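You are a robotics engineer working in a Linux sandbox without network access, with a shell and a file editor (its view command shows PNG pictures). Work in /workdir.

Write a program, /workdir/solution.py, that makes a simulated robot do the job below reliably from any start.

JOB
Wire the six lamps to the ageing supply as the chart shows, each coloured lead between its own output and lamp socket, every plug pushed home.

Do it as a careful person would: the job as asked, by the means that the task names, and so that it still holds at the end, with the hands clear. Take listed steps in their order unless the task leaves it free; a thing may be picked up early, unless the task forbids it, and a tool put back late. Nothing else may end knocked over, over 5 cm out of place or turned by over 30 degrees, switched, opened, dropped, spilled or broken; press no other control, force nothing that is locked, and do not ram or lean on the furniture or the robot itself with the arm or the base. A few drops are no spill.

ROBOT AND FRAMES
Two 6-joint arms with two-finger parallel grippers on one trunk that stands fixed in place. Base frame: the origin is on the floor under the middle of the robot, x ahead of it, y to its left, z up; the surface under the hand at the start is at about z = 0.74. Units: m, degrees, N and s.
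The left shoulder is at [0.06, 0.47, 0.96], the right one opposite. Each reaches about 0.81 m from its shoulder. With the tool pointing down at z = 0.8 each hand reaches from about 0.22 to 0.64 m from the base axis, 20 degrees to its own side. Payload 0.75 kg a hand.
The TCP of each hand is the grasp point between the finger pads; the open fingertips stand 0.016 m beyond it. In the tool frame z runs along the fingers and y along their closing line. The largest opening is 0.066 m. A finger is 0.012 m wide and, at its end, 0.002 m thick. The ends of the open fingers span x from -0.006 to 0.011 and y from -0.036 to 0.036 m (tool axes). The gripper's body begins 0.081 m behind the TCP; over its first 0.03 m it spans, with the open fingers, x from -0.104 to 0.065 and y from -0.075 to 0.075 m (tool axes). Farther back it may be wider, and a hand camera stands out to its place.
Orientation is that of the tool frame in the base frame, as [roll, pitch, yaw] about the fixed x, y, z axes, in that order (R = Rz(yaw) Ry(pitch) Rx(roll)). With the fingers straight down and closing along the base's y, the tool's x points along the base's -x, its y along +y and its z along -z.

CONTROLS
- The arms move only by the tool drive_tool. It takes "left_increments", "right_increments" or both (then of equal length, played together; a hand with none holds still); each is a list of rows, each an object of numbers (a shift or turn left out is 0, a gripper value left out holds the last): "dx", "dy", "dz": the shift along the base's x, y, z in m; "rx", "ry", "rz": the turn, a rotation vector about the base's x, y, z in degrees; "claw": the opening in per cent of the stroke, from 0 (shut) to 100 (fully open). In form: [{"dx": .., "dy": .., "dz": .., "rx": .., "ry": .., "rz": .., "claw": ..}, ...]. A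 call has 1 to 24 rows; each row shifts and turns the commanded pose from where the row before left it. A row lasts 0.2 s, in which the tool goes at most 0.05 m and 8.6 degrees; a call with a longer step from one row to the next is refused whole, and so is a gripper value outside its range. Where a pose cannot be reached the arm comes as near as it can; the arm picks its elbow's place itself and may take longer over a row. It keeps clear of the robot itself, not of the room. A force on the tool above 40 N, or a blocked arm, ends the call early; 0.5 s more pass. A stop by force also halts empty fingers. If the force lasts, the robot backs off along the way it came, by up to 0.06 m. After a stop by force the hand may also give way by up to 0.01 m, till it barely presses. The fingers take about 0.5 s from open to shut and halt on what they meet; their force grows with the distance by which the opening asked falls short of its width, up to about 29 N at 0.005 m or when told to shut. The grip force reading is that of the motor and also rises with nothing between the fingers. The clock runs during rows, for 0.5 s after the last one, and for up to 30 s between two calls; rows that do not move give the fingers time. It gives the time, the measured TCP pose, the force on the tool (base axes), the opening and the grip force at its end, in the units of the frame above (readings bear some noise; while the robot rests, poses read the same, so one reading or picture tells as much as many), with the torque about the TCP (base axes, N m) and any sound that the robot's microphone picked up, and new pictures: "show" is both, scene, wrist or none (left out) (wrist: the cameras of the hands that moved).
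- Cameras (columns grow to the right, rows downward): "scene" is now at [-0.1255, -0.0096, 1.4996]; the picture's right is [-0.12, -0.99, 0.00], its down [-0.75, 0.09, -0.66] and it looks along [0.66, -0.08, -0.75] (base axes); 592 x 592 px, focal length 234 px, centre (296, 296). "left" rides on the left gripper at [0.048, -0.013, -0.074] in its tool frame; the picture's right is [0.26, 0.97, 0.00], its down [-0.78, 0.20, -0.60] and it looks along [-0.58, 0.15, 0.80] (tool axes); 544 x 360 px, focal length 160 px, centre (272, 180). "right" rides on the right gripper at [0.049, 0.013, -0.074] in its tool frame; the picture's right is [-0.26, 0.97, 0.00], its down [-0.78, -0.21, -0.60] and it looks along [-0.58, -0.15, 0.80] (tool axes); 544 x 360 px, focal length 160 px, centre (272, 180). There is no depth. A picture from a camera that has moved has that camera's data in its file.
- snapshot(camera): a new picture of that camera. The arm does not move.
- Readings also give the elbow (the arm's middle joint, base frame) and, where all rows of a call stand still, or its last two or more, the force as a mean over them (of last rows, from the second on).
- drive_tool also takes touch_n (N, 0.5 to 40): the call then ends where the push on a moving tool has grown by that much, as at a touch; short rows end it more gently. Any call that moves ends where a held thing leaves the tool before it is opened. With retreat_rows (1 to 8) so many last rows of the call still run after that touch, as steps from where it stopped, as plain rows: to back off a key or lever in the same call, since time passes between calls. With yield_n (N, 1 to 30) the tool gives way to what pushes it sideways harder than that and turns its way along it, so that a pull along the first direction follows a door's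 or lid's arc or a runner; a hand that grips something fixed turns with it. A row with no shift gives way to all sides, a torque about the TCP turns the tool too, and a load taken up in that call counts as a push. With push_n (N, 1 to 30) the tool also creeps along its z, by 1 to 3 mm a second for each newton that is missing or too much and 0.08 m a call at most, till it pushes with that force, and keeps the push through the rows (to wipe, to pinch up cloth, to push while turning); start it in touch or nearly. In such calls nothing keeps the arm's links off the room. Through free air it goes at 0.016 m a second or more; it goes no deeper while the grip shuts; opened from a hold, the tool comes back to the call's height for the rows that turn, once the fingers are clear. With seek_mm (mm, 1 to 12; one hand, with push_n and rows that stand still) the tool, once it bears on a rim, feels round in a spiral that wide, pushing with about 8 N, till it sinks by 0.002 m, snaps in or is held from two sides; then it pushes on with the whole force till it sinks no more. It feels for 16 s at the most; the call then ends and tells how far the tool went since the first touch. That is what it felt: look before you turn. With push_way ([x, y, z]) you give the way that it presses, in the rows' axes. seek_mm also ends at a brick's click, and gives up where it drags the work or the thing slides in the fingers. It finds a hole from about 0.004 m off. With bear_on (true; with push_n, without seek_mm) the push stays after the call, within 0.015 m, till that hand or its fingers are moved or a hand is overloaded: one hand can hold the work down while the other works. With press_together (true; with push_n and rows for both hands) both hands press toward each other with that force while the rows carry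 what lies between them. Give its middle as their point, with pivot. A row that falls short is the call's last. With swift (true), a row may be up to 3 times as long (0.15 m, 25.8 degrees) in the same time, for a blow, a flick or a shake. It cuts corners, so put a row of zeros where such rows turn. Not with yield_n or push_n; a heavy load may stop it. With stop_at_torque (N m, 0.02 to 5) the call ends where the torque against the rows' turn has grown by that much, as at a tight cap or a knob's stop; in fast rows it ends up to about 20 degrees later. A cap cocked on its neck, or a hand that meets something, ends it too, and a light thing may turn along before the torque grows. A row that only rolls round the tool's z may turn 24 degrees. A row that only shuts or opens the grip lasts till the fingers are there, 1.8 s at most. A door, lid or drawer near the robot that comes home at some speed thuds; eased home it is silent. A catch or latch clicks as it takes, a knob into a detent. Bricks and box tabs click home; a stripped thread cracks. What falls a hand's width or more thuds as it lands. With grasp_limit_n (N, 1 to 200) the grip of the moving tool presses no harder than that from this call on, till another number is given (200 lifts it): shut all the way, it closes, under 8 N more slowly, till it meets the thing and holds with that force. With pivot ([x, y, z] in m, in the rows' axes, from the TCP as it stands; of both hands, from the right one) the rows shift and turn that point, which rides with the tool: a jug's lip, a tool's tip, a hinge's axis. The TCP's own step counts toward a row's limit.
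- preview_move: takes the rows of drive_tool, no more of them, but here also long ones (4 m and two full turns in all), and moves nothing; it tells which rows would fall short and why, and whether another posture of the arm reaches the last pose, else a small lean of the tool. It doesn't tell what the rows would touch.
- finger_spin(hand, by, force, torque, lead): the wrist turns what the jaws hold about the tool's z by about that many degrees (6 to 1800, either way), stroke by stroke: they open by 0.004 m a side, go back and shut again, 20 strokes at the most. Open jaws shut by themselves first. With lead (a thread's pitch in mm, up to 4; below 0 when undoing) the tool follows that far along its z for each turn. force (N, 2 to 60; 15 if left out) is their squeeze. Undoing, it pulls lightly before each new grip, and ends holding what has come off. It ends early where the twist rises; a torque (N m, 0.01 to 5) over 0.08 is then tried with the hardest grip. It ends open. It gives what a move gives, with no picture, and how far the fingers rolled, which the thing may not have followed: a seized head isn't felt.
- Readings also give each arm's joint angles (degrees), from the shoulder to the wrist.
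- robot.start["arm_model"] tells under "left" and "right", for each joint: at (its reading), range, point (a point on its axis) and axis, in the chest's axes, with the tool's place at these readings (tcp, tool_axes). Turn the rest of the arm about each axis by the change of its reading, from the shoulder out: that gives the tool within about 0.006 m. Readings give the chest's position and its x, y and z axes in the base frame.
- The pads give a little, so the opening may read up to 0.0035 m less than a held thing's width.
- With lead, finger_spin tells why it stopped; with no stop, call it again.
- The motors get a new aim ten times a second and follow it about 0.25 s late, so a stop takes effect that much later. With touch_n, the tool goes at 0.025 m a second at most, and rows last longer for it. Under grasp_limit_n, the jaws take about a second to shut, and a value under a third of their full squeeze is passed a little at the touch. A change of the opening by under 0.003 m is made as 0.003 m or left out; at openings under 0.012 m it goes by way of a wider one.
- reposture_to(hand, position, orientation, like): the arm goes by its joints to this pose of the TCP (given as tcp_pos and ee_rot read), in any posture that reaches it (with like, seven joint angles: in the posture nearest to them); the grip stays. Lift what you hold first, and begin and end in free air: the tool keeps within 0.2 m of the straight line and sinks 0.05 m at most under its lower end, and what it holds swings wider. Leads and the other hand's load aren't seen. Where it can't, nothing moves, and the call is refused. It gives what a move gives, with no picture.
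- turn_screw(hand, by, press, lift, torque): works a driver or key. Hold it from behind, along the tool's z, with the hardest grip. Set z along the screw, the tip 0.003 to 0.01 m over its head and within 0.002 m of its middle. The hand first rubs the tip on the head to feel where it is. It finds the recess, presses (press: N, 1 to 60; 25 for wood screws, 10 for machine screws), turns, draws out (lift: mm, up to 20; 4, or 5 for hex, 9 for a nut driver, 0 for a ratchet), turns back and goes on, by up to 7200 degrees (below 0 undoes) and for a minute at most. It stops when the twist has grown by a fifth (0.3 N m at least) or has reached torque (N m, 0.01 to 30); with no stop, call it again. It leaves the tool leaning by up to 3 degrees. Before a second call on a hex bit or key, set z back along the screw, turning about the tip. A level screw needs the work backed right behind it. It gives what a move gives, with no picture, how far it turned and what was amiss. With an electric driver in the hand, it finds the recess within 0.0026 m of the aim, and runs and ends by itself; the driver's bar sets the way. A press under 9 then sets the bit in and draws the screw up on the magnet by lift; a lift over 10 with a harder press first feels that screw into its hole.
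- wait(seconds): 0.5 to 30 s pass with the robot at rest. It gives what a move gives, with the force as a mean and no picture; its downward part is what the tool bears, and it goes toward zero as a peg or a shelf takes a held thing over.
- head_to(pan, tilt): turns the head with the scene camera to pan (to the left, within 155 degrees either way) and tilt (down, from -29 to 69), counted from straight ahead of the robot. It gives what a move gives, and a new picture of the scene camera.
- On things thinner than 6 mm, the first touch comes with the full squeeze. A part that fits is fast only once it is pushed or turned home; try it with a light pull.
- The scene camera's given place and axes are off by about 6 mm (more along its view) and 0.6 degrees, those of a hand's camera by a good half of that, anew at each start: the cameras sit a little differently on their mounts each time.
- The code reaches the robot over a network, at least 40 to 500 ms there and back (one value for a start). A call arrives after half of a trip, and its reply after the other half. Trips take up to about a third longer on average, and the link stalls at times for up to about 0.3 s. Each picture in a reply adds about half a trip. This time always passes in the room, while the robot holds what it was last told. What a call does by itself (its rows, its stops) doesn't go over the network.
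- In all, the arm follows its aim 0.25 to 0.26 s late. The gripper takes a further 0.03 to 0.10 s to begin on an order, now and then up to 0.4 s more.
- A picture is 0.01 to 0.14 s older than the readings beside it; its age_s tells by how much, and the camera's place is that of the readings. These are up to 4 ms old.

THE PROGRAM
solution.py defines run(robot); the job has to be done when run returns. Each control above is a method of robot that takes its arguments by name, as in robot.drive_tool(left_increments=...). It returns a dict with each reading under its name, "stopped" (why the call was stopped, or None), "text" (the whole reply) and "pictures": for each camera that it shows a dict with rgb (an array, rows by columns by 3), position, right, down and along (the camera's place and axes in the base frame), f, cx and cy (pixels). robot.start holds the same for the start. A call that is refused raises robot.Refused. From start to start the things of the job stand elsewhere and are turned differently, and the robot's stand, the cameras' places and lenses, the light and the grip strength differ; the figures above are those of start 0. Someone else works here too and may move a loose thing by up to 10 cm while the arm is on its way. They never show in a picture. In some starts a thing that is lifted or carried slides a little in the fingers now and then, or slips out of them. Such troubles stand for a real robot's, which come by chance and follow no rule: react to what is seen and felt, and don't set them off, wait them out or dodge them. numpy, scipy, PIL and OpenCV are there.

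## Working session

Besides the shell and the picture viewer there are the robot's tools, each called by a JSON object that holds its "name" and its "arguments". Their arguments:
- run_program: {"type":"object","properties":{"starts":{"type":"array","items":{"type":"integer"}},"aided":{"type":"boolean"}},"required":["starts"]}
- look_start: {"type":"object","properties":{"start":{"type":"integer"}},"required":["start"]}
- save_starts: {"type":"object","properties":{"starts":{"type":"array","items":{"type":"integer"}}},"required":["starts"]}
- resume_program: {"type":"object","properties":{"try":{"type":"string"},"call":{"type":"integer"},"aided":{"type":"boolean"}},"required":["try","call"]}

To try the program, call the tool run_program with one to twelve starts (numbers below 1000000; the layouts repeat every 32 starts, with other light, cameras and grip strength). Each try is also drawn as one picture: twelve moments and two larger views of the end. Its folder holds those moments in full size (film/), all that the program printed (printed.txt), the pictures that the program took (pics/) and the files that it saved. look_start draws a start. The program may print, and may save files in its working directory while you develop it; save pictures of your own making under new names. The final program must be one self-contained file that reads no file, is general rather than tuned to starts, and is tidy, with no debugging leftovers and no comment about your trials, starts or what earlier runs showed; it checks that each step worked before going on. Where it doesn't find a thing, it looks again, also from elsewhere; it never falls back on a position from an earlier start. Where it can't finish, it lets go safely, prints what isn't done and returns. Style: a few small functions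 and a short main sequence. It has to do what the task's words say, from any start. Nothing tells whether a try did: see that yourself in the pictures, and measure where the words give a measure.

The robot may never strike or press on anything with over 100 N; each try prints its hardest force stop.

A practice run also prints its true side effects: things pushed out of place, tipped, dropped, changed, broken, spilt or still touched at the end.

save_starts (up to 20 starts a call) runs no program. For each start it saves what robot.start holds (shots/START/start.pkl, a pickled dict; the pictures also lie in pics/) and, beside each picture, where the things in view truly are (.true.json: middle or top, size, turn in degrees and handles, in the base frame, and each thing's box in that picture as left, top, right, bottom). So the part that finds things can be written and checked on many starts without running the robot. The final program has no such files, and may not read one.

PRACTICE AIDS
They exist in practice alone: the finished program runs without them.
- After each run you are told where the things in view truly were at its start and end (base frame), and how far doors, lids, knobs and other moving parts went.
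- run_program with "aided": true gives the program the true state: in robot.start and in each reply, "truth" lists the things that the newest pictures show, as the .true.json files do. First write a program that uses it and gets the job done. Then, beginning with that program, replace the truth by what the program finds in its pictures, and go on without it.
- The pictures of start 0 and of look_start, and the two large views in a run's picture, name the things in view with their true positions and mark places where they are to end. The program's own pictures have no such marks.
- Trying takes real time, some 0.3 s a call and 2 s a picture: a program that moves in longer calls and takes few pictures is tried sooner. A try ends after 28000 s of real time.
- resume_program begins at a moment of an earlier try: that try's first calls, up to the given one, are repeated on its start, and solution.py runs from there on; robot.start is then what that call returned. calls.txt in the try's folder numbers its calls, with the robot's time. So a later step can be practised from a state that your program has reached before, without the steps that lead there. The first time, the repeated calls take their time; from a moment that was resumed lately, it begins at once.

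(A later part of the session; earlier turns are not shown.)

```bash
cd /workdir && wc -l src/*.py dev/*.py && cat src/10_geom.py src/20_view.py src/25_plug.py
```

```text
    85 src/10_geom.py
   192 src/20_view.py
   114 src/25_plug.py
   296 src/30_arm.py
    78 src/40_cell.py
   118 src/50_see.py
    68 src/60_grip.py
   162 src/70_handle.py
    76 src/80_tug.py
    47 src/90_job.py
    15 dev/an1.py
    16 dev/an2.py
    14 dev/an3.py
    46 dev/an4.py
    29 dev/an5.py
    45 dev/base.py
    35 dev/cal1.py
    67 dev/cal2.py
    51 dev/fithull.py
    13 dev/geo.py
    45 dev/hook.py
    28 dev/kin.py
    45 dev/lib.py
    22 dev/mont.py
   138 dev/panel.py
    86 dev/plugfit.py
     9 dev/rect.py
    17 dev/show.py
    31 dev/sumr.py
     6 dev/t1.py
     9 dev/t10.py
    11 dev/t11.py
    20 dev/t12.py
    12 dev/t13.py
    15 dev/t14.py
    23 dev/t15.py
    15 dev/t16.py
    23 dev/t17.py
    12 dev/t18.py
    22 dev/t19.py
    11 dev/t2.py
     5 dev/t3.py
    26 dev/t4.py
    17 dev/t5.py
    10 dev/t6.py
    25 dev/t7.py
    10 dev/t8.py
    10 dev/t9.py
    19 dev/zoom.py
  2289 total
"""Wire six lamps to the ageing supply.

All places are in the station's frame: the origin lies on the bench under the middle of the
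supply's front, x points into the supply, y to the left and z up. Lengths are in metres.
"""
import itertools

import cv2
import numpy as np
from scipy.ndimage import gaussian_filter1d
from scipy.spatial.transform import Rotation

MM = 0.001
BENCH_Z = 0.74
OPENING = 24 * MM
CABLE_Z = 2.5 * MM
SOCKET_Z = 40 * MM
SOCKET_Y = dict(zip("123456ABCDEF", MM * np.array(
    [125, 75, 25, -25, -75, -125, 414.4, 320.2, 226.1, -226.1, -320.2, -414.4])))


class Trouble(Exception):
    """A step did not work; the caller may look again and retry."""


# ---------------------------------------------------------------- geometry

def rotation(vector):
    return cv2.Rodrigues(np.array(vector, float))[0]


def rotvec(matrix):
    return Rotation.from_matrix(matrix).as_rotvec()


def frame(place=(0, 0, 0), turn=np.eye(3)):
    pose = np.eye(4)
    pose[:3, :3], pose[:3, 3] = turn, place
    return pose


def turned(axis, degrees):
    return frame(turn=rotation(np.eye(3)["xyz".index(axis)] * np.radians(degrees)))


def apply(pose, points):
    return np.asarray(points) @ pose[:3, :3].T + pose[:3, 3]


def nudged(pose, step):
    """The pose shifted by step[:3] and turned about its own origin by step[3:]."""
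    return frame(pose[:3, 3] + step[:3], rotation(step[3:]) @ pose[:3, :3])


def gap(pose, goal):
    """The step that nudges pose onto goal."""
    return np.r_[goal[:3, 3] - pose[:3, 3], rotvec(goal[:3, :3] @ pose[:3, :3].T)]


def shifted(pose, x=0.0, y=0.0, z=0.0):
    return frame((x, y, z)) @ pose


def slopes(function, size):
    """Numerical derivative at zero, with the argument's index last."""
    base = function(np.zeros(size))
    return np.stack([(function(step) - base) / 1e-5 for step in 1e-5 * np.eye(size)], -1)


def spread(shift, turn, about=np.eye(4)):
    """Covariance of a pose from its deviations in mm and degrees along the axes of about."""
    carry = np.kron(np.eye(2), about[:3, :3])
    carry[:3, 3:] = np.cross(about[:3, 3], about[:3, :3].T).T
    return carry @ np.diag(np.r_[np.ones(3) * shift * MM, np.radians(np.ones(3) * turn)] ** 2) @ carry.T


def unit(vectors):
    return vectors / (np.linalg.norm(vectors, axis=-1, keepdims=True) + 1e-12)


def tool_pose(place, heading=0.0, tilt=0.0, lean=0.0):
    """Fingers down, tilted towards the heading and leant about it."""
    return (frame(place) @ turned("z", heading) @ turned("x", lean) @ turned("y", -tilt)
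            @ frame(turn=np.diag([-1.0, 1.0, -1.0])))


# ---------------------------------------------------------------- pictures

class View:
    """A picture and the pose of its camera."""

    def __init__(self, picture, pose=None):
        self.rgb = picture["rgb"].astype(np.float32)
        self.focal = picture["f"]
        self.centre = np.array([picture["cx"], picture["cy"]])
        axes = np.array([picture["right"], picture["down"], picture["along"]]).T
        self.stated = frame(picture["position"], Rotation.from_matrix(axes).as_matrix())
        self.pose = self.stated if pose is None else pose
        self.hidden = np.zeros(self.rgb.shape[:2], np.float32)

    def project(self, points, pose=None):
        pose = self.pose if pose is None else pose
        local = (points - pose[:3, 3]) @ pose[:3, :3]
        return self.centre + self.focal * local[..., :2] / np.maximum(local[..., 2:], 0.005)

    def clear(self, pixels):
        """Which pixels lie in the picture and beside the fingers."""
        return sample(self.hidden, pixels[None], outside=1)[0] < 0.01


def sample(image, pixels, outside=0, how=cv2.INTER_LINEAR):
    maps = np.clip(pixels - 0.5, -100, 2000).astype(np.float32)
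    return cv2.remap(image, maps[..., 0], maps[..., 1], how, borderValue=(outside,) * 3)


def edge_normals(view, points, outward):
    """Pixels of edge points and the edges' normals there; outward is (tangent, side)."""
    pixels = view.project(points)
    tangent = unit(view.project(points + 1e-4 * outward[0]) - pixels)
    normal = tangent[:, ::-1] * [-1, 1]
    side = view.project(points + 1e-4 * outward[1]) - pixels
    return pixels, normal * np.sign((normal * side).sum(1))[:, None]


def find_edges(image, pixels, normals, reach, kind="rise"):
    """Search along the normals for a "rise" in brightness, for any "change", or for a dark "line".

    Returns the pixels found and the strength there, 0 where there is no peak."""
    steps = np.arange(-reach - 3, reach + 3.01, 0.25)
    path = pixels[:, None] + normals[:, None] * steps[:, None]
    beside = normals[:, None, ::-1] * [-0.8, 0.8]
    profile = sum(sample(image, path + k * beside, how=cv2.INTER_CUBIC) for k in (-1, 0, 1)) / 3
    if kind == "line":
        response = 24 * gaussian_filter1d(profile, 3.5, axis=1, order=2)
    else:
        response = 4 * gaussian_filter1d(profile, 2.5, axis=1, order=1)
    if kind == "change":
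        response = np.abs(response)
    left, mid, right = response[:, 11:-13], response[:, 12:-12], response[:, 13:-11]
    steps = steps[12:-12]
    peaks = np.where((mid > left) & (mid >= right), mid, 0)
    best = (peaks * np.exp(-0.5 * (steps / reach) ** 2)).argmax(1)
    at = np.arange(len(pixels)), best
    bend = np.minimum(left[at] - 2 * mid[at] + right[at], -1e-6)
    offset = steps[best] + 0.125 * np.clip((left[at] - right[at]) / bend, -1, 1)
    return pixels + normals * offset[:, None], peaks[at]


def robust_step(misses, slope, offset, covariance, scale, noise=0.5):
    """Least squares on pixel misses with outliers damped and a prior centred on -offset."""
    prior = np.linalg.inv(covariance)
    step = np.zeros(len(prior))
    for _ in range(8):
        weight = 1 / (1 + ((misses + slope @ step) / scale) ** 2) ** 2 / noise ** 2
        information = slope.T @ (slope * weight[:, None]) + prior
        step = -np.linalg.solve(information, slope.T @ (weight * misses) + prior @ offset)
    return step, np.linalg.inv(information)


# ---------------------------------------------------------------- the station's front

def front_edges():
    """Edge points on the front: place, way towards the brighter side, and whether on a ring."""
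    rows = []

    def line(a, b, bright, count, x=0.0):
        for t in (np.arange(count) + 0.5) / count:
            rows.append((x, *(np.array(a) * (1 - t) + np.array(b) * t), 0, *bright, 0))

    def label(y0, y1, z0, z1, inward, count):
        line((y0 + 3, z0), (y1 - 3, z0), (0, inward), count, -0.4)
        line((y0 + 3, z1), (y1 - 3, z1), (0, -inward), count, -0.4)
        line((y0, z0 + 3), (y0, z1 - 3), (inward, 0), 4, -0.4)
        line((y1, z0 + 3), (y1, z1 - 3), (-inward, 0), 4, -0.4)

    for name, y in SOCKET_Y.items():
        for angle in np.arange(20) * np.pi / 10:
            c, s = np.cos(angle), np.sin(angle)
            rows.append((0, y / MM + 9.3 * c, SOCKET_Z / MM + 9.3 * s, 0, c, s, 1))
        if name.isalpha():
            label(y / MM - 13.35, y / MM + 13.35, 55.75, 82.45, 1, 4)
    label(-29.5, 139.6, 84.85, 97.5, -1, 24)
    label(-129.45, -80.6, 84.5, 97.7, -1, 6)
    line((-158, 3), (158, 3), (0, 1), 40)
    for side in (1, -1):
        line((185 * side, 1.9), (456 * side, 1.9), (0, -1), 32)
        line((461.2 * side, 10), (461.2 * side, 82), (side, 0), 8)
    rows = np.array(rows)
    return rows[:, :3] * MM, rows[:, 3:6], rows[:, 6] > 0


FRONT_POINTS, FRONT_SIDES, FRONT_RINGS = front_edges()


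def fit_front(view, covariance, centre, reaches, use=True):
    """Refine view.pose on the front's edges. Returns its covariance, and for each
    edge point whether it should show and whether it was found."""
    tangents = np.cross(FRONT_SIDES, [1, 0, 0])
    for reach in reaches:
        pixels, normals = edge_normals(view, FRONT_POINTS, (tangents, FRONT_SIDES))
        steps, rises = find_edges(view.rgb[..., 0].copy(), pixels, normals, reach)
        lines, depths = find_edges(view.rgb[..., 2].copy(), pixels, normals, reach, "line")
        found = np.where(FRONT_RINGS[:, None], lines, steps)
        shows = use & view.clear(pixels + 2 * normals) & view.clear(pixels - 2 * normals)
        seen = shows & (np.where(FRONT_RINGS, depths, rises) > 5)

        def misses(step):
            return ((view.project(FRONT_POINTS, nudged(view.pose, step)) - found) * normals).sum(1)

        step, left = robust_step(misses(np.zeros(6))[seen], slopes(misses, 6)[seen],
                                 gap(centre, view.pose), covariance, reach / 3, noise=1.0)
        view.pose = nudged(view.pose, step)
    return left, shows, seen & (np.abs(misses(np.zeros(6))) < 0.7)


def find_rings(view):
    """Pixels of the socket rings, and whether each lies on a blue rack."""
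    y, z = np.meshgrid(np.arange(-0.54, 0.54, MM), np.arange(-0.03, 0.11, MM))
    pixels = view.project(np.stack([0 * y, y, z], -1))
    front = sample(view.rgb, pixels, how=cv2.INTER_CUBIC)
    r = np.hypot(*np.mgrid[-13:14, -13:14]).astype(np.float32)
    score = np.max([cv2.matchTemplate(
        front[..., 2], -np.maximum(np.exp(-(r - size) ** 2 / 4), 1.3 * np.exp(-r ** 2 / 11.5)),
        cv2.TM_CCOEFF_NORMED) for size in (8.3, 9.3, 10.4)], 0)
    peaks = tuple(np.argwhere((score > 0.55) & (score == cv2.dilate(score, np.ones((21, 21))))).T + 13)
    colour = cv2.blur(front, (21, 21))[peaks]
    return pixels[peaks], colour[:, 2] > 1.35 * colour[:, 0]


def match_rings(view, covariance):
    """Set view.pose roughly by the pairing of rings with sockets that explains most of them."""
    rings, blue = find_rings(view)
    sockets = np.array([(0, y, SOCKET_Z) for y in SOCKET_Y.values()])
    pixels = view.project(sockets)
    slope = slopes(lambda step: view.project(sockets, nudged(view.pose, step)), 6)
    prior = np.linalg.inv(covariance)
    pairs = [(i, k) for i in range(len(rings)) for k in range(12)
             if blue[i] == (k > 5) and np.linalg.norm(rings[i] - pixels[k]) < 80]
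    best = (0, np.zeros(6))
    for chosen in itertools.combinations(pairs, 2):
        if chosen[0][0] == chosen[1][0] or chosen[0][1] == chosen[1][1]:
            continue
        for within in (12, 6, 4):
            a = np.vstack([slope[k] for _, k in chosen])
            b = np.concatenate([rings[i] - pixels[k] for i, k in chosen])
            step = np.linalg.solve(a.T @ a + prior, a.T @ b)
            moved = pixels + slope @ step
            chosen = [(i, k) for i, k in pairs if np.linalg.norm(rings[i] - moved[k]) < within] or chosen
        best = max(best, (len(chosen) - 0.1 * step @ prior @ step, step), key=lambda b: b[0])
    view.pose = nudged(view.pose, best[1])


def locate_station(view):
    """The station's pose in the base frame, or None; sets the scene view's pose in its frame."""
    red, _, blue = np.moveaxis(cv2.GaussianBlur(view.rgb, (0, 0), 0.8), -1, 0)
    blueness = np.clip((blue - red) / (blue + red + 10) * 5 - 0.5, 0, 1)
    rack = np.linspace(0.19, 0.45, 12)
    probes = [(0, side * y, z, weight) for side in (1, -1) for y, z, weight in
              [(y, 0.01, 1) for y in rack] + [(y, -0.012, -1) for y in rack] +
              [(y, z, w) for y, w in ((0.155, -1), (0.19, 1), (0.45, 1), (0.475, -1)) for z in (0.02, 0.04, 0.06)]]
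    probes = np.array(probes)
    x, y = (a.ravel() for a in np.meshgrid(np.arange(0.4, 0.72, 0.005), np.arange(-0.25, 0.25, 0.005)))
    places = np.c_[x, y, 0 * x + BENCH_Z]
    options = []
    for yaw in np.arange(-12, 12.1, 1.0):
        points = places[:, None] + apply(turned("z", yaw), probes[:, :3])
        score = sample(blueness, view.project(points, view.stated)) @ probes[:, 3]
        options.append((score.max() - 0.05 * abs(yaw), tuple(places[score.argmax()]), yaw))
    score, place, yaw = max(options)
    if score < 15:
        return None
    station = frame(place) @ turned("z", yaw)
    view.pose = np.linalg.inv(station) @ view.stated
    fit_front(view, spread((15, 15, 5), (0.6, 0.6, 1.5)), view.pose,
              (2, 2, 1.5, 1.5, 1), ~FRONT_RINGS)
    return station


# ---------------------------------------------------------------- plugs

HUES = {"red": 0, "orange": 23.5, "yellow": 48, "green": 136, "blue": -147, "white": None}
PIN = 10 * MM
LYING_Z = 6.5 * MM
PLUG_PARTS = [  # body and cone; the pin starts at the origin and runs along x
    MM * np.array([(x, u * a, v * b) for x, half, cut in ((0, 4.65, 1.2), (-1.75, 6.4, 2), (-25.4, 6.4, 2), (-27.2, 4.65, 1.2))
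                   for u in (1, -1) for v in (1, -1) for a, b in ((half, half - cut), (half - cut, half))]),
    MM * np.array([(x, r * np.cos(a), r * np.sin(a)) for x, r in ((-27.2, 4.9), (-37.1, 3))
                   for a in (np.arange(8) + 0.5) * np.pi / 4])]
PLUG_PROBES = np.array(  # along the plug, across the line of sight (mm), weight
    [(x, y, 1 / 9) for x in (-5, -13, -21) for y in (-3.5, 0, 3.5)] + [(x, 0, 0.1) for x in (-32, -41, -48)] +
    [(x, y, -1 / 10) for x in (-5, -13, -21) for y in (-12, 12)] + [(-43, y, -0.15) for y in (-8, 8)] +
    [(x, y, -0.15) for x, y in ((11, -4), (11, 4), (16, 0), (21, 0))])


def colourness(view, colour, strict=False):
    """How strongly each pixel has a lead's colour: about 1 on a plug and 0 on the bench."""
    x, y = np.meshgrid(np.arange(-0.26, 0, 0.005), np.arange(-0.55, 0.55, 0.005))
    bench = sample(view.rgb, view.project(np.stack([x, y, 0 * x], -1))).reshape(-1, 3)
    bench = bench[bench.min(1) > 60]
    rgb = view.rgb / (np.median(bench, 0) if len(bench) > 20 else 130)
    red, green, blue = np.moveaxis(rgb, -1, 0)
    chroma = red - (green + blue) / 2 + 0.866j * (green - blue)
    if HUES[colour] is None:
        amount = (rgb.mean(-1) - 1.05) / 0.6 - np.abs(chroma)
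    else:
        chroma = chroma * np.exp(-1j * np.radians(HUES[colour])) / (0.7 if colour == "green" else 1)
        width = np.radians(13 if 0 <= HUES[colour] < 60 else 30)
        amount = chroma.real * (np.exp(-(np.angle(chroma) / width) ** 4) if strict else 1)
    return (np.clip(amount, 0, 1) if strict else amount).astype(np.float32)


def lying(x, y, heading):
    return frame((x, y, LYING_Z)) @ turned("z", heading)


def heading_of(plug):
    return np.degrees(np.arctan2(plug[1, 0], plug[0, 0]))


def middle_of(plug):
    return apply(plug, (-13 * MM, 0, 0))


def search_plugs(view, colour, count=4):
    """Likely poses of plugs that lie on the bench, each with a score, the best first."""
    amount = colourness(view, colour, strict=True) * (1 - view.hidden)
    x, y = np.meshgrid(np.arange(-0.31, -0.004, 2 * MM), np.arange(-0.62, 0.62, 2 * MM))
    places = np.stack([x, y, 0 * x + LYING_Z], -1)
    thick = cv2.blur(sample(amount, view.project(places)), (5, 5))
    places = places[thick > max(0.3, np.sort(thick.ravel())[-3000])]
    if not len(places):
        return []
    scores, headings = [], np.arange(-180, 180, 7.5)
    for heading in headings:
        axis = turned("z", heading)[:3, 0]
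        across = unit(np.cross(places - view.pose[:3, 3], axis))
        probes = places[:, None] + MM * ((PLUG_PROBES[:, :1] + 13) * axis + PLUG_PROBES[:, 1:2] * across[:, None])
        scores.append(sample(amount, view.project(probes)) @ PLUG_PROBES[:, 2])
    best, headings = np.max(scores, 0), headings[np.argmax(scores, 0)]
    found = []
    while len(found) < count and best.max() > 0.3:
        k = best.argmax()
        plug = lying(*places[k, :2], headings[k]) @ frame((13 * MM, 0, 0))
        found.append((best[k], plug))
        along, beside, _ = apply(np.linalg.inv(plug), places).T
        best[(np.abs(along + 20 * MM) < 30 * MM) & (np.abs(beside) < 11 * MM)] = 0
    return found


def plug_outline(view, plug):
    """Points on a plug's outline, in its own frame, and the inward normals in the picture."""
    corners = [view.project(apply(plug, part)).astype(np.float32) for part in PLUG_PARTS]
    hulls = [cv2.convexHull(pixels, returnPoints=False)[:, 0] for pixels in corners]
    points, normals = [np.zeros((0, 3))], [np.zeros((0, 2))]
    for k, (part, pixels, hull) in enumerate(zip(PLUG_PARTS, corners, hulls)):
        other = corners[1 - k][hulls[1 - k]]
        for a, b in zip(hull, np.roll(hull, -1)):
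            edge = pixels[b] - pixels[a]
            normal = unit(edge[::-1] * [1, -1])
            count = min(round(np.linalg.norm(edge) / 1.5), 40)
            for t in (np.arange(count) + 0.5) / max(count, 1):
                if cv2.pointPolygonTest(other, (pixels[a] + t * edge).tolist(), True) < -1.5:
                    points.append([part[a] + t * (part[b] - part[a])])
                    normals.append([normal * np.sign(normal @ (pixels.mean(0) - pixels[a]))])
    return np.vstack(points), np.vstack(normals)


def fit_plug(view, colour, plug, covariance, reaches=(4, 3, 2, 1.5)):
    """Refine a plug's pose on its outline; the covariance is in the plug's own axes.

    Returns the pose and the share of the visible outline that was found."""
    amount, start = 100 * colourness(view, colour), plug
    kind = "change" if colour == "white" and plug[2, 3] > 0.02 else "rise"
    for reach in reaches:
        points, normals = plug_outline(view, plug)
        pixels = view.project(apply(plug, points))
        shows = view.clear(pixels - 2 * normals) & view.clear(pixels) if len(points) else np.zeros(0, bool)
        if shows.sum() < 15:
            return plug, 0.0
        found, rises = find_edges(amount, pixels, normals, reach, kind)
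        seen = shows & (rises > 8)

        def misses(step):
            return ((view.project(apply(plug @ nudged(np.eye(4), step), points)) - found) * normals).sum(1)

        step, _ = robust_step(misses(np.zeros(6))[seen], slopes(misses, 6)[seen],
                              gap(np.eye(4), np.linalg.inv(start) @ plug), covariance, reach / 2.5)
        plug = plug @ nudged(np.eye(4), step)
    share = (seen & (np.abs(misses(np.zeros(6))) < 0.8)).sum() / shows.sum()
    note("fit", dict(colour=colour, pose=view.pose, plug=plug, start=start, share=share, ))  #DEV
    return plug, share
```

```bash
cd /workdir && cat src/30_arm.py src/40_cell.py src/50_see.py
```

```text
# ---------------------------------------------------------------- fingers

FINGER_EDGES = MM * np.array([[(6.8, 0.2, 17.2), (-1.7, 0.0, 16.9)], [(-1.7, 0.0, 16.9), (-13.1, 3.3, -14.1)],
                              [(7.8, 2.1, 17.5), (14.0, 16.0, -13.7)]])
FINGER_HULLS = [MM * np.array(hull) for hull in (
    [(6.8, 0, 17.2), (-1.7, 0, 17), (7.8, 2.1, 17.5), (-28, 6.8, -34.5), (-29, 8, -58), (14, 5, -14),
     (12.5, 16, -14), (20, 6.5, -44), (15, 30, -37.5)],
    [(12.5, 6.5, -19), (15.5, 5, -24), (22, 6, -36.5), (11, 18, -18), (14, 20, -24), (21, 24, -36), (25, 31, -44)],
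    [(24, 10, -42), (24, 28.5, -50), (19, 22.5, -83.5), (24.5, 20.5, -70.5), (-14.5, 7, -70), (-21, 8, -56.5)])]


def on_finger(points, side, opening):
    return points * [1, side, 1] + [0, side * opening / 2, 0]


def finger_mask(view, mount, opening, sides=(1, -1)):
    mask = np.zeros(view.rgb.shape[:2], np.uint8)
    for side, hull in itertools.product(sides, FINGER_HULLS):
        pixels = view.project(on_finger(hull, side, opening), mount) - 0.5
        cv2.fillConvexPoly(mask, cv2.convexHull(np.round(pixels * 8).astype(np.int32)), 1, shift=3)
    return mask.astype(np.float32)


def fit_mount(view, opening):
    """Shift view.pose, the camera's pose on the tool, till the fingertips lie where they show."""
    rows = []
    for side, (edge, count) in itertools.product((1, -1), zip(FINGER_EDGES, (4, 10, 10))):
        a, b = on_finger(edge, side, opening)
        for t in np.linspace(0.25, 0.75 if count < 10 else 1, count):
            point = a + t * (b - a)
            rows.append((point, unit(b - a), unit(point - on_finger(np.array([4, 2, 0]) * MM, side, opening))))
    points, *outward = np.moveaxis(np.array(rows), 1, 0)
    grey = view.rgb.max(-1)
    soft = np.minimum(cv2.GaussianBlur(grey, (0, 0), 1), 110)
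    pixels, normals = edge_normals(view, points, outward)
    span = np.arange(-14, 14.1) * MM
    shifts = np.stack(np.meshgrid(span, span, span[::2]), -1).reshape(-1, 3) @ view.pose[:3, :3].T
    moved = view.project(points - shifts[:, None])
    contrast = sample(soft, moved + 1.5 * normals) - sample(soft, moved - 1.5 * normals)
    view.pose = shifted(view.pose, *shifts[contrast.sum(1).argmax()])
    for reach in (3, 2, 1.5):
        pixels, normals = edge_normals(view, points, outward)
        found, rises = find_edges(grey, pixels, normals, reach)

        def misses(step):
            return ((view.project(points - step) - found) * normals).sum(1)[rises > 8]

        step, _ = robust_step(misses(np.zeros(3)), slopes(misses, 3), np.zeros(3), np.eye(3) * 1e-4, reach / 3)
        view.pose = shifted(view.pose, *step)
    return (np.abs(misses(step * 0)) < 0.8).sum() > 0.7 * len(points)


# ---------------------------------------------------------------- room to move

def skeleton(sections):
    """Points along the edges of a solid given by its sections (z, x0, x1, y0, y1) in mm."""
    corners = np.array([[(x0, y0, z), (x1, y0, z), (x1, y1, z), (x0, y1, z)] for z, x0, x1, y0, y1 in sections])
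    t = np.linspace(0, 1, 6)[:, None, None, None]
    along = corners[:-1] * t + corners[1:] * (1 - t)
    around = corners * t + np.roll(corners, 1, 1) * (1 - t)
    return MM * np.vstack([along.reshape(-1, 3), around.reshape(-1, 3)])


FINGER = skeleton([(17.3, -2, 7.8, 0, 2), (-14, -15, 14, 3, 16), (-44, -29, 25, 6, 31), (-81, -21, 25, 7, 25)])
HAND = np.vstack([skeleton([(z, *spans) for z in heights]) for heights, spans in (
    ((-81, -111), (-30, 30, -75, 75)), ((-81, -125), (-104, -30, -22, 22)),
    ((-70, -105), (35, 65, -30, 30)), ((-111, -230), (-35, 35, -45, 45)))])
FIXTURES = MM * np.array(  # supply, racks, lamps and what stands behind them
    [[(0, -165, 0), (200, 165, 107)], [(0, -461, 0), (200, 461, 90)], [(9, 180, 0), (200, 461, 136)],
     [(9, -461, 0), (200, -180, 136)], [(110, -900, 0), (400, 900, 400)]])
DECK_EDGE = (0.18, 0.826)  # x and z of the robot's own deck, in the base frame


def fingers_at(opening):
    return np.vstack([on_finger(FINGER, side, opening) for side in (1, -1)])


def clearance(tool, opening, plugged=()):
    """The gripper's distance from the fixtures and the plugged plugs, and its body's from the bench."""
    plugs = [[(-0.045, SOCKET_Y[name] - 0.007, 0.032), (0, SOCKET_Y[name] + 0.007, 0.047)] for name in plugged]
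    boxes = np.concatenate([FIXTURES, np.reshape(plugs, (-1, 2, 3))])
    points = apply(tool, np.vstack([HAND, fingers_at(opening)]))
    outside = np.maximum(np.maximum(boxes[:, :1] - points, points - boxes[:, 1:]), 0)
    return min(np.linalg.norm(outside, axis=-1).min(), points[:len(HAND), 2].min() - 0.012)


# ---------------------------------------------------------------- arms

JOINTS = [0, 1, 3, 4, 5, 6]
ROW_KEYS = ("dx", "dy", "dz", "rx", "ry", "rz")
FULL_OPENING = 66 * MM
STIFFNESS = np.array([60, 290, 250, 35, 110, 30])  # N m per radian
FRICTION = np.radians([0.11, 0.62, 0.34, 0.26, 0.28, 0.25])  # by how much a joint trails its aim


def rows_for(step, stride=0.045):
    step = np.r_[step[:3], np.degrees(step[3:])]
    count = int(max(np.linalg.norm(step[:3]) / stride, np.linalg.norm(step[3:]) / 8)) + 1
    return [dict(zip(ROW_KEYS, (step / count).tolist()))] * count


class Arm:
    """One arm: its kinematics, a running calibration against the station, and its moves.

    The calibration is a Kalman filter over the joints' zero errors (6), the base's pose (6),
    the camera's turn on its mount (3) and a local rest error (6) that fades as the hand travels.
    """
    REST_ERROR = spread(0.7, 0.15)

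    def __init__(self, robot, name, reply):
        self.robot, self.name = robot, name
        self.side = 1 if name == "left" else -1
        model, chest = robot.start["arm_model"][name], np.array(robot.start["chest position"])
        self.zero = np.radians(np.array(model["at"])[JOINTS])
        self.limits = np.radians(np.array(model["range"])[JOINTS]).T
        self.pivots = np.array(model["point"])[JOINTS] + chest
        self.axes = unit(np.array(model["axis"])[JOINTS])
        self.tcp = frame(model["tcp"] + chest, Rotation.from_matrix(np.array(model["tool_axes"]).T).as_matrix())
        self.base = frame((0, 0, -BENCH_Z))
        self.errors = np.zeros(21)
        self.doubt = np.diag(np.r_[np.radians([1, 1, 1, 2.5, 2.5, 2.5]) ** 2, np.diag(spread(
            (15, 15, 3), (0.2, 0.2, 0.7))), np.radians([0.35] * 3) ** 2, np.diag(self.REST_ERROR)])
        self.lag = np.zeros(6)
        self.read(reply)
        self.mount = np.linalg.inv(self.chain(self.q)[0]) @ View(robot.start["pictures"][name]).stated
        self.fixed_at = self.pose

    def chain(self, q):
        """The tool's pose in the base frame at these joint angles, and its Jacobian."""
        pose, pivots, axes = np.eye(4), [], []
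        for pivot, axis, angle in zip(self.pivots, self.axes, q - self.zero):
            pivots.append(apply(pose, pivot))
            axes.append(pose[:3, :3] @ axis)
            turn = rotation(axis * angle)
            pose = pose @ frame(pivot - turn @ pivot, turn)
        pose = pose @ self.tcp
        return pose, np.c_[np.cross(axes, pose[:3, 3] - np.array(pivots)), axes].T

    def solve(self, goal, q):
        """Joint angles near q that put the chain at goal, and by how much they miss."""
        for _ in range(40):
            pose, jacobian = self.chain(q)
            miss = gap(pose, goal)
            if np.abs(miss).max() < 1e-5:
                break
            step = np.linalg.solve(jacobian.T @ jacobian + 1e-5 * np.eye(6), jacobian.T @ miss)
            q = np.clip(q + step * min(1, 0.4 / np.abs(step).max()), *self.limits)
        return q, np.abs(miss).max()

    def true_pose(self, q, errors=None):
        errors = self.errors if errors is None else errors
        return nudged(nudged(self.base, errors[6:12]) @ self.chain(q + errors[:6])[0], errors[15:])

    def joints_for(self, goal, near):
        base = nudged(self.base, self.errors[6:12])
        q, miss = self.solve(np.linalg.inv(base) @ nudged(goal, -self.errors[15:]), near + self.errors[:6])
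        return q - self.errors[:6], miss

    def reach(self, goal):
        """Joint angles that put the tool at goal with some range to spare, or None."""
        local = np.linalg.inv(nudged(self.base, self.errors[6:12])) @ goal
        wrist = apply(local, (0, 0, -0.2)) - self.pivots[1]
        if not 0.2 < np.linalg.norm(wrist) < 0.585:
            return None
        waist = -self.side * np.arctan2(wrist[1], wrist[0])
        roll = np.angle(np.exp(1j * (waist + self.side * np.arctan2(-local[0, 1], local[1, 1]))))
        q, miss = self.joints_for(goal, np.array([waist, 0.1, 1.5, 0, 1.4, roll]))
        spare = min((q - self.limits[0]).min(), (self.limits[1] - q).min())
        if miss > 1e-4 or spare < 0.1 or q[4] < 0.3 or abs(q[3]) > 1.6:
            return None
        hand = np.vstack([apply(pose, np.vstack([HAND, fingers_at(OPENING)])) for pose in (local, self.chain(q)[0])])
        return q if (hand[:, ::2] > DECK_EDGE).any(1).all() else None

    @property
    def pose(self):
        return self.true_pose(self.q)

    def camera(self, errors=None):
        errors = self.errors if errors is None else errors
        return self.true_pose(self.q, errors) @ self.mount @ frame(turn=rotation(errors[12:15]))

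    def read(self, reply):
        self.reply = reply
        turn = Rotation.from_euler("xyz", reply[self.name + "_ee_rot"], degrees=True).as_matrix()
        q = np.radians(np.array(reply[self.name + "_joint angles"])[JOINTS])
        pose, jacobian = self.chain(q)
        weights = np.array([1e4] * 3 + [1e3] * 3)
        a = jacobian * weights[:, None]
        miss = gap(pose, frame(reply[self.name + "_tcp_pos"], turn)) * weights
        self.q = q + np.linalg.solve(a.T @ a + 1e6 * np.eye(6), a.T @ miss)
        self.opening = reply[self.name + "_grip_width"]
        self.force = np.array(reply[self.name + "_contact_force"])

    def drive(self, rows):
        self.read(self.robot.drive_tool(**{self.name + "_increments": rows}))
        if self.reply["stopped"]:
            self.lag = np.zeros(6)
            raise Trouble(self.reply["stopped"])

    def path(self, start, goal, stride=0.03):
        """Joint angles from start to goal; the hand goes straight and turns as the joints would."""
        a, b = self.true_pose(start)[:3, 3], self.true_pose(goal)[:3, 3]
        count = int(max(np.linalg.norm(b - a) / stride, np.degrees(np.abs(goal - start).max()) / 7)) + 1
        qs = []
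        for t in np.arange(1, count) / count:
            q = start + t * (goal - start)
            straight, miss = self.joints_for(frame(a + t * (b - a), self.true_pose(q)[:3, :3]), q)
            qs.append(straight if miss < 1e-3 else q)
        return qs + [goal]

    def follow(self, qs):
        """Drive through joint angles, leading each joint by the lag that its friction causes."""
        start, lag, rows = self.q, self.lag, []
        aim = self.chain(start + lag)[0]
        for before, q in zip(qs, qs[1:]):
            lag = np.where(np.abs(q - before) > 1e-4, np.sign(q - before) * FRICTION, lag)
            step = gap(aim, self.chain(q + lag)[0])
            aim = nudged(aim, step)
            rows += rows_for(step)
        for k in range(0, len(rows), 24):
            self.drive(rows[k:k + 24])
        note("follow", (self.name, start, self.lag, qs[-1], lag, self.q, len(rows)))  #DEV
        stuck = (np.abs(self.q - start) < np.radians(0.06)) & (np.abs(qs[-1] - start) < np.radians(1.5))
        self.lag = np.clip(np.where(stuck, lag + qs[-1] - self.q, lag), -FRICTION, FRICTION)

    def move(self, *goals, stride=0.03):
        """Go straight through nearby poses."""
        qs = [self.q]
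        for goal in goals:
            qs += self.path(qs[-1], self.joints_for(goal, qs[-1])[0], stride)
        self.follow(qs)

    def travel(self, goal, plugged=()):
        """Go to a pose, giving the fixtures as wide a berth as it takes."""
        end = self.reach(goal)
        if end is None:
            raise Trouble(f"the {self.name} arm does not reach there")
        need = min(0.012, 0.7 * min(clearance(pose, self.opening, plugged) for pose in (self.pose, goal)))
        for back in (0, 0.03, 0.06, 0.1, 0.14):
            stops = [self.joints_for(shifted(self.true_pose(q), -back, 0, 0.6 * back), q)[0] for q in (self.q, end)]
            qs = [self.q]
            for stop in (stops if back else []) + [end]:
                qs += self.path(qs[-1], stop)
            if min(clearance(self.true_pose(q), self.opening, plugged) for q in qs) >= need:
                return self.follow(qs)
        raise Trouble(f"there is no free way for the {self.name} arm")

    def nudge(self, step, force=0.0, point=np.zeros(3)):
        """Shift the aim by a small step, and on till the soft joints push a tool point along x with more force."""
        lever = np.cross(self.pose[:3, :3] @ point, [1, 0, 0])
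        load = np.kron(np.eye(2), self.base[:3, :3].T) @ np.r_[1, 0, 0, lever] * force
        pose, jacobian = self.chain(self.q)
        aim = self.joints_for(shifted(self.pose, *step), self.q)[0] + jacobian.T @ load / STIFFNESS
        self.drive(rows_for(gap(pose, self.chain(aim)[0]), 0.015))
        self.lag = np.clip(self.lag + aim - self.q, -FRICTION, FRICTION)

    def creep(self, goal, axis, count, point=np.zeros(3)):
        """Bring a tool point to goal in even steps along an axis, halving the sideways error at each."""
        for left in range(count, 0, -1):
            self.nudge((goal - apply(self.pose, point)) * np.where(np.arange(3) == axis, 1 / left, 0.55))
            say('creep', (apply(self.pose, point) - goal) * 1000)  #DEV
        return goal - apply(self.pose, point)

    def grip(self, opening):
        self.drive([{"claw": 100 * opening / FULL_OPENING}, {}])

    def look(self):
        view = View(self.robot.snapshot(camera=self.name)["pictures"][self.name], self.camera())
        view.hidden = finger_mask(view, np.linalg.inv(self.pose) @ view.pose, self.opening)
        return view

    def calibrate(self, view):
        """Correct the calibration by the station's front in this picture; tells if it was seen."""
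        travel = gap(self.fixed_at, self.pose)
        keep = np.exp(-np.linalg.norm(travel[:3]) / 0.15 - np.linalg.norm(travel[3:]) / 0.7)
        fade = np.r_[np.ones(15), np.full(6, keep)]
        self.errors, self.doubt = self.errors * fade, self.doubt * np.outer(fade, fade)
        self.doubt[15:, 15:] += (1 - keep ** 2) * self.REST_ERROR + spread(0.1, 0.02)
        self.fixed_at = self.pose
        view.pose = expected = self.camera()
        slope = slopes(lambda step: gap(expected, self.camera(self.errors + step)), 21)
        doubt = slope @ self.doubt @ slope.T
        lost = np.trace(doubt[:3, :3]) > (7 * MM) ** 2
        if lost:
            match_rings(view, doubt)
        left, shows, found = fit_front(view, doubt, expected, (5, 4, 3, 2, 1.5) if lost else (4, 3, 2, 1.5))
        good = found.sum() >= max(150 if lost else 25, 0.45 * shows.sum())
        note("calibrate", self, view, expected, shows, found, good)  #DEV
        if good:
            gain = self.doubt @ slope.T @ np.linalg.inv(doubt)
            self.errors = self.errors + gain @ gap(expected, view.pose)
            self.doubt = self.doubt - gain @ (doubt - left) @ gain.T
        view.pose = self.camera()
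        return good


# ---------------------------------------------------------------- the work cell

class Cell:
    """The robot, its calibrated arms and what has been plugged so far."""

    def __init__(self, robot):
        self.robot, self.plugged, self.failures = robot, {}, dict.fromkeys(HUES, 0)
        self.arms = [Arm(robot, name, robot.start) for name in ("left", "right")]
        self.scene = None

    def park(self, *arms):
        for arm in arms or self.arms:
            home = arm.base @ tool_pose((0.36, arm.side * 0.5, BENCH_Z + 0.26))
            if np.linalg.norm(gap(arm.pose, home)[:3]) > 0.04:
                arm.travel(home, self.plugged)

    def go(self, arm, goal):
        self.park(*[other for other in self.arms if other is not arm])
        arm.travel(goal, self.plugged)

    def fits(self, arm, tool, opening=OPENING, margin=4 * MM, but=None):
        plugged = [name for name in self.plugged if name != but]
        return clearance(tool, opening, plugged) > margin and arm.reach(tool) is not None

    def near(self, arm, place, heading=0.0, tilt=25.0):
        """A tool pose to look from, drawn towards the arm's shoulder till it is within reach."""
        shoulder = apply(arm.base, arm.pivots[1])
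        for draw, less, lean in itertools.product(np.arange(0, 0.5, 0.03), (0, 10, 20), (0, -15)):
            way = unit((shoulder - place) * [0.3, 1, 0])
            tool = tool_pose(place + draw * way, heading, tilt - less, arm.side * lean)
            if self.fits(arm, tool, FULL_OPENING, 0.012):
                return tool
        raise Trouble(f"the {arm.name} arm cannot look there")

    def survey(self):
        self.park()
        return View(self.robot.snapshot(camera="scene")["pictures"]["scene"], self.scene)

    def look(self, arm):
        """A hand camera's picture that also serves to correct the arm's calibration."""
        view = arm.look()
        arm.calibrate(view)
        return view


def find_station(cell):
    for arm in cell.arms:
        arm.move(tool_pose((0.36, arm.side * 0.5, 0.26)))
    for pan, tilt in ((0, 50), (0, 42), (12, 50), (-12, 50)):
        view = View(cell.robot.head_to(pan=pan, tilt=tilt)["pictures"]["scene"])
        station = locate_station(view)
        if station is not None:
            cell.scene = view.pose
            say("station", station[:3, 3] * 1000); note("station", station)  #DEV
            for arm in cell.arms:
                arm.base = np.linalg.inv(station)
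                arm.fixed_at = arm.pose
            return
    raise Trouble("the supply and the lamp racks were not found")


def calibrate_arm(cell, arm):
    """Show the hand camera its own fingers and the station's front from several sides."""
    mounted, fixes = False, 0
    for x, y, z, heading, tilt in 2 * [(-0.12, 0.15, 0.18, -10, 45), (-0.09, 0.03, 0.13, -20, 40),
                                       (-0.09, 0.32, 0.15, -20, 30), (-0.07, 0.2, 0.11, 15, 30)]:
        cell.go(arm, cell.near(arm, (x, arm.side * y, z), arm.side * heading, tilt))
        if not mounted:
            view = arm.look()
            view.pose = arm.mount
            mounted = fit_mount(view, arm.opening)
            arm.mount = view.pose if mounted else arm.mount
            say("mount", mounted)  #DEV
        fixes += mounted and arm.calibrate(arm.look())
        if fixes == 4:
            return
    raise Trouble(f"the {arm.name} hand camera could not be calibrated")


# ---------------------------------------------------------------- seeing plugs

PINCH = frame((-12.4 * MM, 0, 0))  # the point on a plug where the fingers take it
SIGHT_LINE = PINCH @ turned("y", 35)  # its x runs along the hand camera's view of a held plug
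ON_BENCH = spread((5, 5, 1.5), (8, 4, 10))
IN_HAND = spread((0.1, 0.5, 1.0), (2, 5, 1.5), SIGHT_LINE)
SLIPPED = spread((2, 0.5, 2), (2, 5, 1.5), SIGHT_LINE)
IN_SOCKET = spread((4, 0.3, 0.3), (12, 1, 1))


def seat_of(socket, roll=0.0):
    return frame((0, SOCKET_Y[socket], SOCKET_Z)) @ turned("x", roll)


def hide_plugged(cell, view):
    for socket in cell.plugged:
        corners = view.project(apply(seat_of(socket), np.vstack(PLUG_PARTS) * [1.2, 1.3, 1.3]))
        cv2.fillConvexPoly(view.hidden, cv2.convexHull(corners.astype(np.int32)), 1)
    return view


def distance(plug, other):
    return np.linalg.norm(middle_of(plug) - middle_of(other))


def loose_plugs(view, colour, guesses=()):
    """The plugs that a hand camera's picture confirms, each with the share of its outline seen."""
    starts = [*guesses, *(plug for _, plug in search_plugs(view, colour, 3))]
    starts += [plug @ frame((-27 * MM, 0, 0)) @ turned("z", 180) for plug in starts]
    found = []
    for plug, share in sorted((fit_plug(view, colour, start, ON_BENCH) for start in starts), key=lambda fit: -fit[1]):
        expected = any(distance(plug, guess) < 8 * MM for guess in guesses)
        if share > (0.5 if expected else 0.68) and all(distance(plug, other) > 11 * MM for _, other in found):
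            found.append((share, plug))
    return found


def sight_plug(view, colour, guess):
    """The plug nearest to the guess in a hand camera's picture."""
    found = loose_plugs(view, colour, [guess])
    say("sight", *[f"{s:.2f}{pm(p)}" for s, p in found])  #DEV
    if not found:
        raise Trouble(f"no {colour} plug lies there")
    return min(found, key=lambda f: distance(f[1], guess) - 0.05 * f[0])[1]


def sweep(cell, colour):
    """Look for a lead's loose plugs with the hand cameras, all along the bench."""
    for y, arm in itertools.product((0.1, 0.3, 0.48), cell.arms):
        cell.go(arm, cell.near(arm, (-0.22, arm.side * y, 0.13), tilt=0))
        arm.grip(FULL_OPENING)
        found = [plug for _, plug in loose_plugs(hide_plugged(cell, cell.look(arm)), colour)]
        say("sweep", arm.name, y, *[pm(p) for p in found])  #DEV
        if found:
            return found
    raise Trouble(f"no loose {colour} plug was found")


def find_plugs(cell, colour, scene):
    """The loose plugs of a lead, the one nearest to the station first."""
    count = 2 - list(cell.plugged.values()).count(colour)
    found = search_plugs(hide_plugged(cell, scene), colour, count)
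    say("found", colour, *[f"{s:.2f}{pm(p)[[0, 1, 5]].astype(int)}" for s, p in search_plugs(scene, colour)])  #DEV
    plugs = [plug for score, plug in found if score > 0.6]
    if not plugs or cell.failures[colour] % 4 == 2:
        plugs = sweep(cell, colour)
    return sorted(plugs, key=lambda plug: -middle_of(plug)[0])


def clutter(view):
    """How strongly each pixel has the colour of any lead."""
    return np.max([colourness(view, colour, strict=True) for colour in HUES], 0) * (1 - view.hidden)


def cable_beside(view, plug):
    """Whether a cable lies where the fingers would come down."""
    spots = MM * np.array([[(x, side * y, 0) for x in range(-20, -4, 2)] for side in (1, -1) for y in range(9, 16)])
    spots = apply(lying(*plug[:2, 3], heading_of(plug)), spots) * [1, 1, 0] + [0, 0, CABLE_Z]
    corners = view.project(apply(plug, PLUG_PARTS[0] * [1, 1.2, 1.2]))
    amount = cv2.fillConvexPoly(clutter(view), cv2.convexHull(corners.astype(np.int32)), 0)
    return (sample(amount, view.project(spots)) > 0.5).sum() > 5


def sight_held(cell, arm, colour, held):
    """The held plug's pose on the tool; it may have turned or slid since it was last seen.

    A plug that is held over its corners counts as square to the fingers, as its pin is round."""
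    if not 10 * MM < arm.opening < 18.5 * MM:
        raise Trouble(f"the {colour} plug has slipped out")
    view = cell.look(arm)
    view.hidden = finger_mask(view, np.linalg.inv(arm.pose) @ view.pose, arm.opening, (-arm.side,))
    corner = np.interp(arm.opening / MM, (12, 14.5, 16, 16.9), (0, 13, 26, 45))

    def best(moves, covariance):
        options = []
        for (x, z, pitch), roll in itertools.product(moves, {corner, -corner} if corner > 4 else {0}):
            start = held @ PINCH @ frame((x * MM, 0, z * MM)) @ turned("y", pitch) @ np.linalg.inv(PINCH)
            plug, share = fit_plug(view, colour, arm.pose @ start @ turned("x", roll), covariance)
            options.append((share - np.hypot(x, z) / 100 - abs(pitch) / 300, plug @ turned("x", -roll)))
        return max(options, key=lambda option: option[0])

    share, plug = best([(0, 0, 0), (0, 0, -10)], IN_HAND)
    if share < 0.6:
        other = best(itertools.product((0, -5, 5), (0, -3, 3), (0, -15, 15, -30)), SLIPPED)
        share, plug = other if other[0] > share + 0.05 else (share, plug)
    say("held", pm(np.linalg.inv(HELD) @ np.linalg.inv(arm.pose) @ plug), round(share, 2), "at", pm(plug))  #DEV
    note("held", dict(colour=colour, plug=plug, tool=arm.pose, before=held, share=share, opening=arm.opening))  #DEV
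    return np.linalg.inv(arm.pose) @ plug, share > 0.45


def seated_depth(view, colour, socket):
    """How far a plug's front stands off the panel, or None if it is not in the socket."""
    plug, share = max((fit_plug(view, colour, shifted(seat_of(socket, roll), x * MM), IN_SOCKET)
                       for x in (0, -4, -8) for roll in (0, -22, 22, 45)), key=lambda fit: fit[1])
    say("seated", socket, pm(np.linalg.inv(seat_of(socket)) @ plug), round(share, 2))  #DEV
    return -plug[0, 3] if share > 0.5 else None
```

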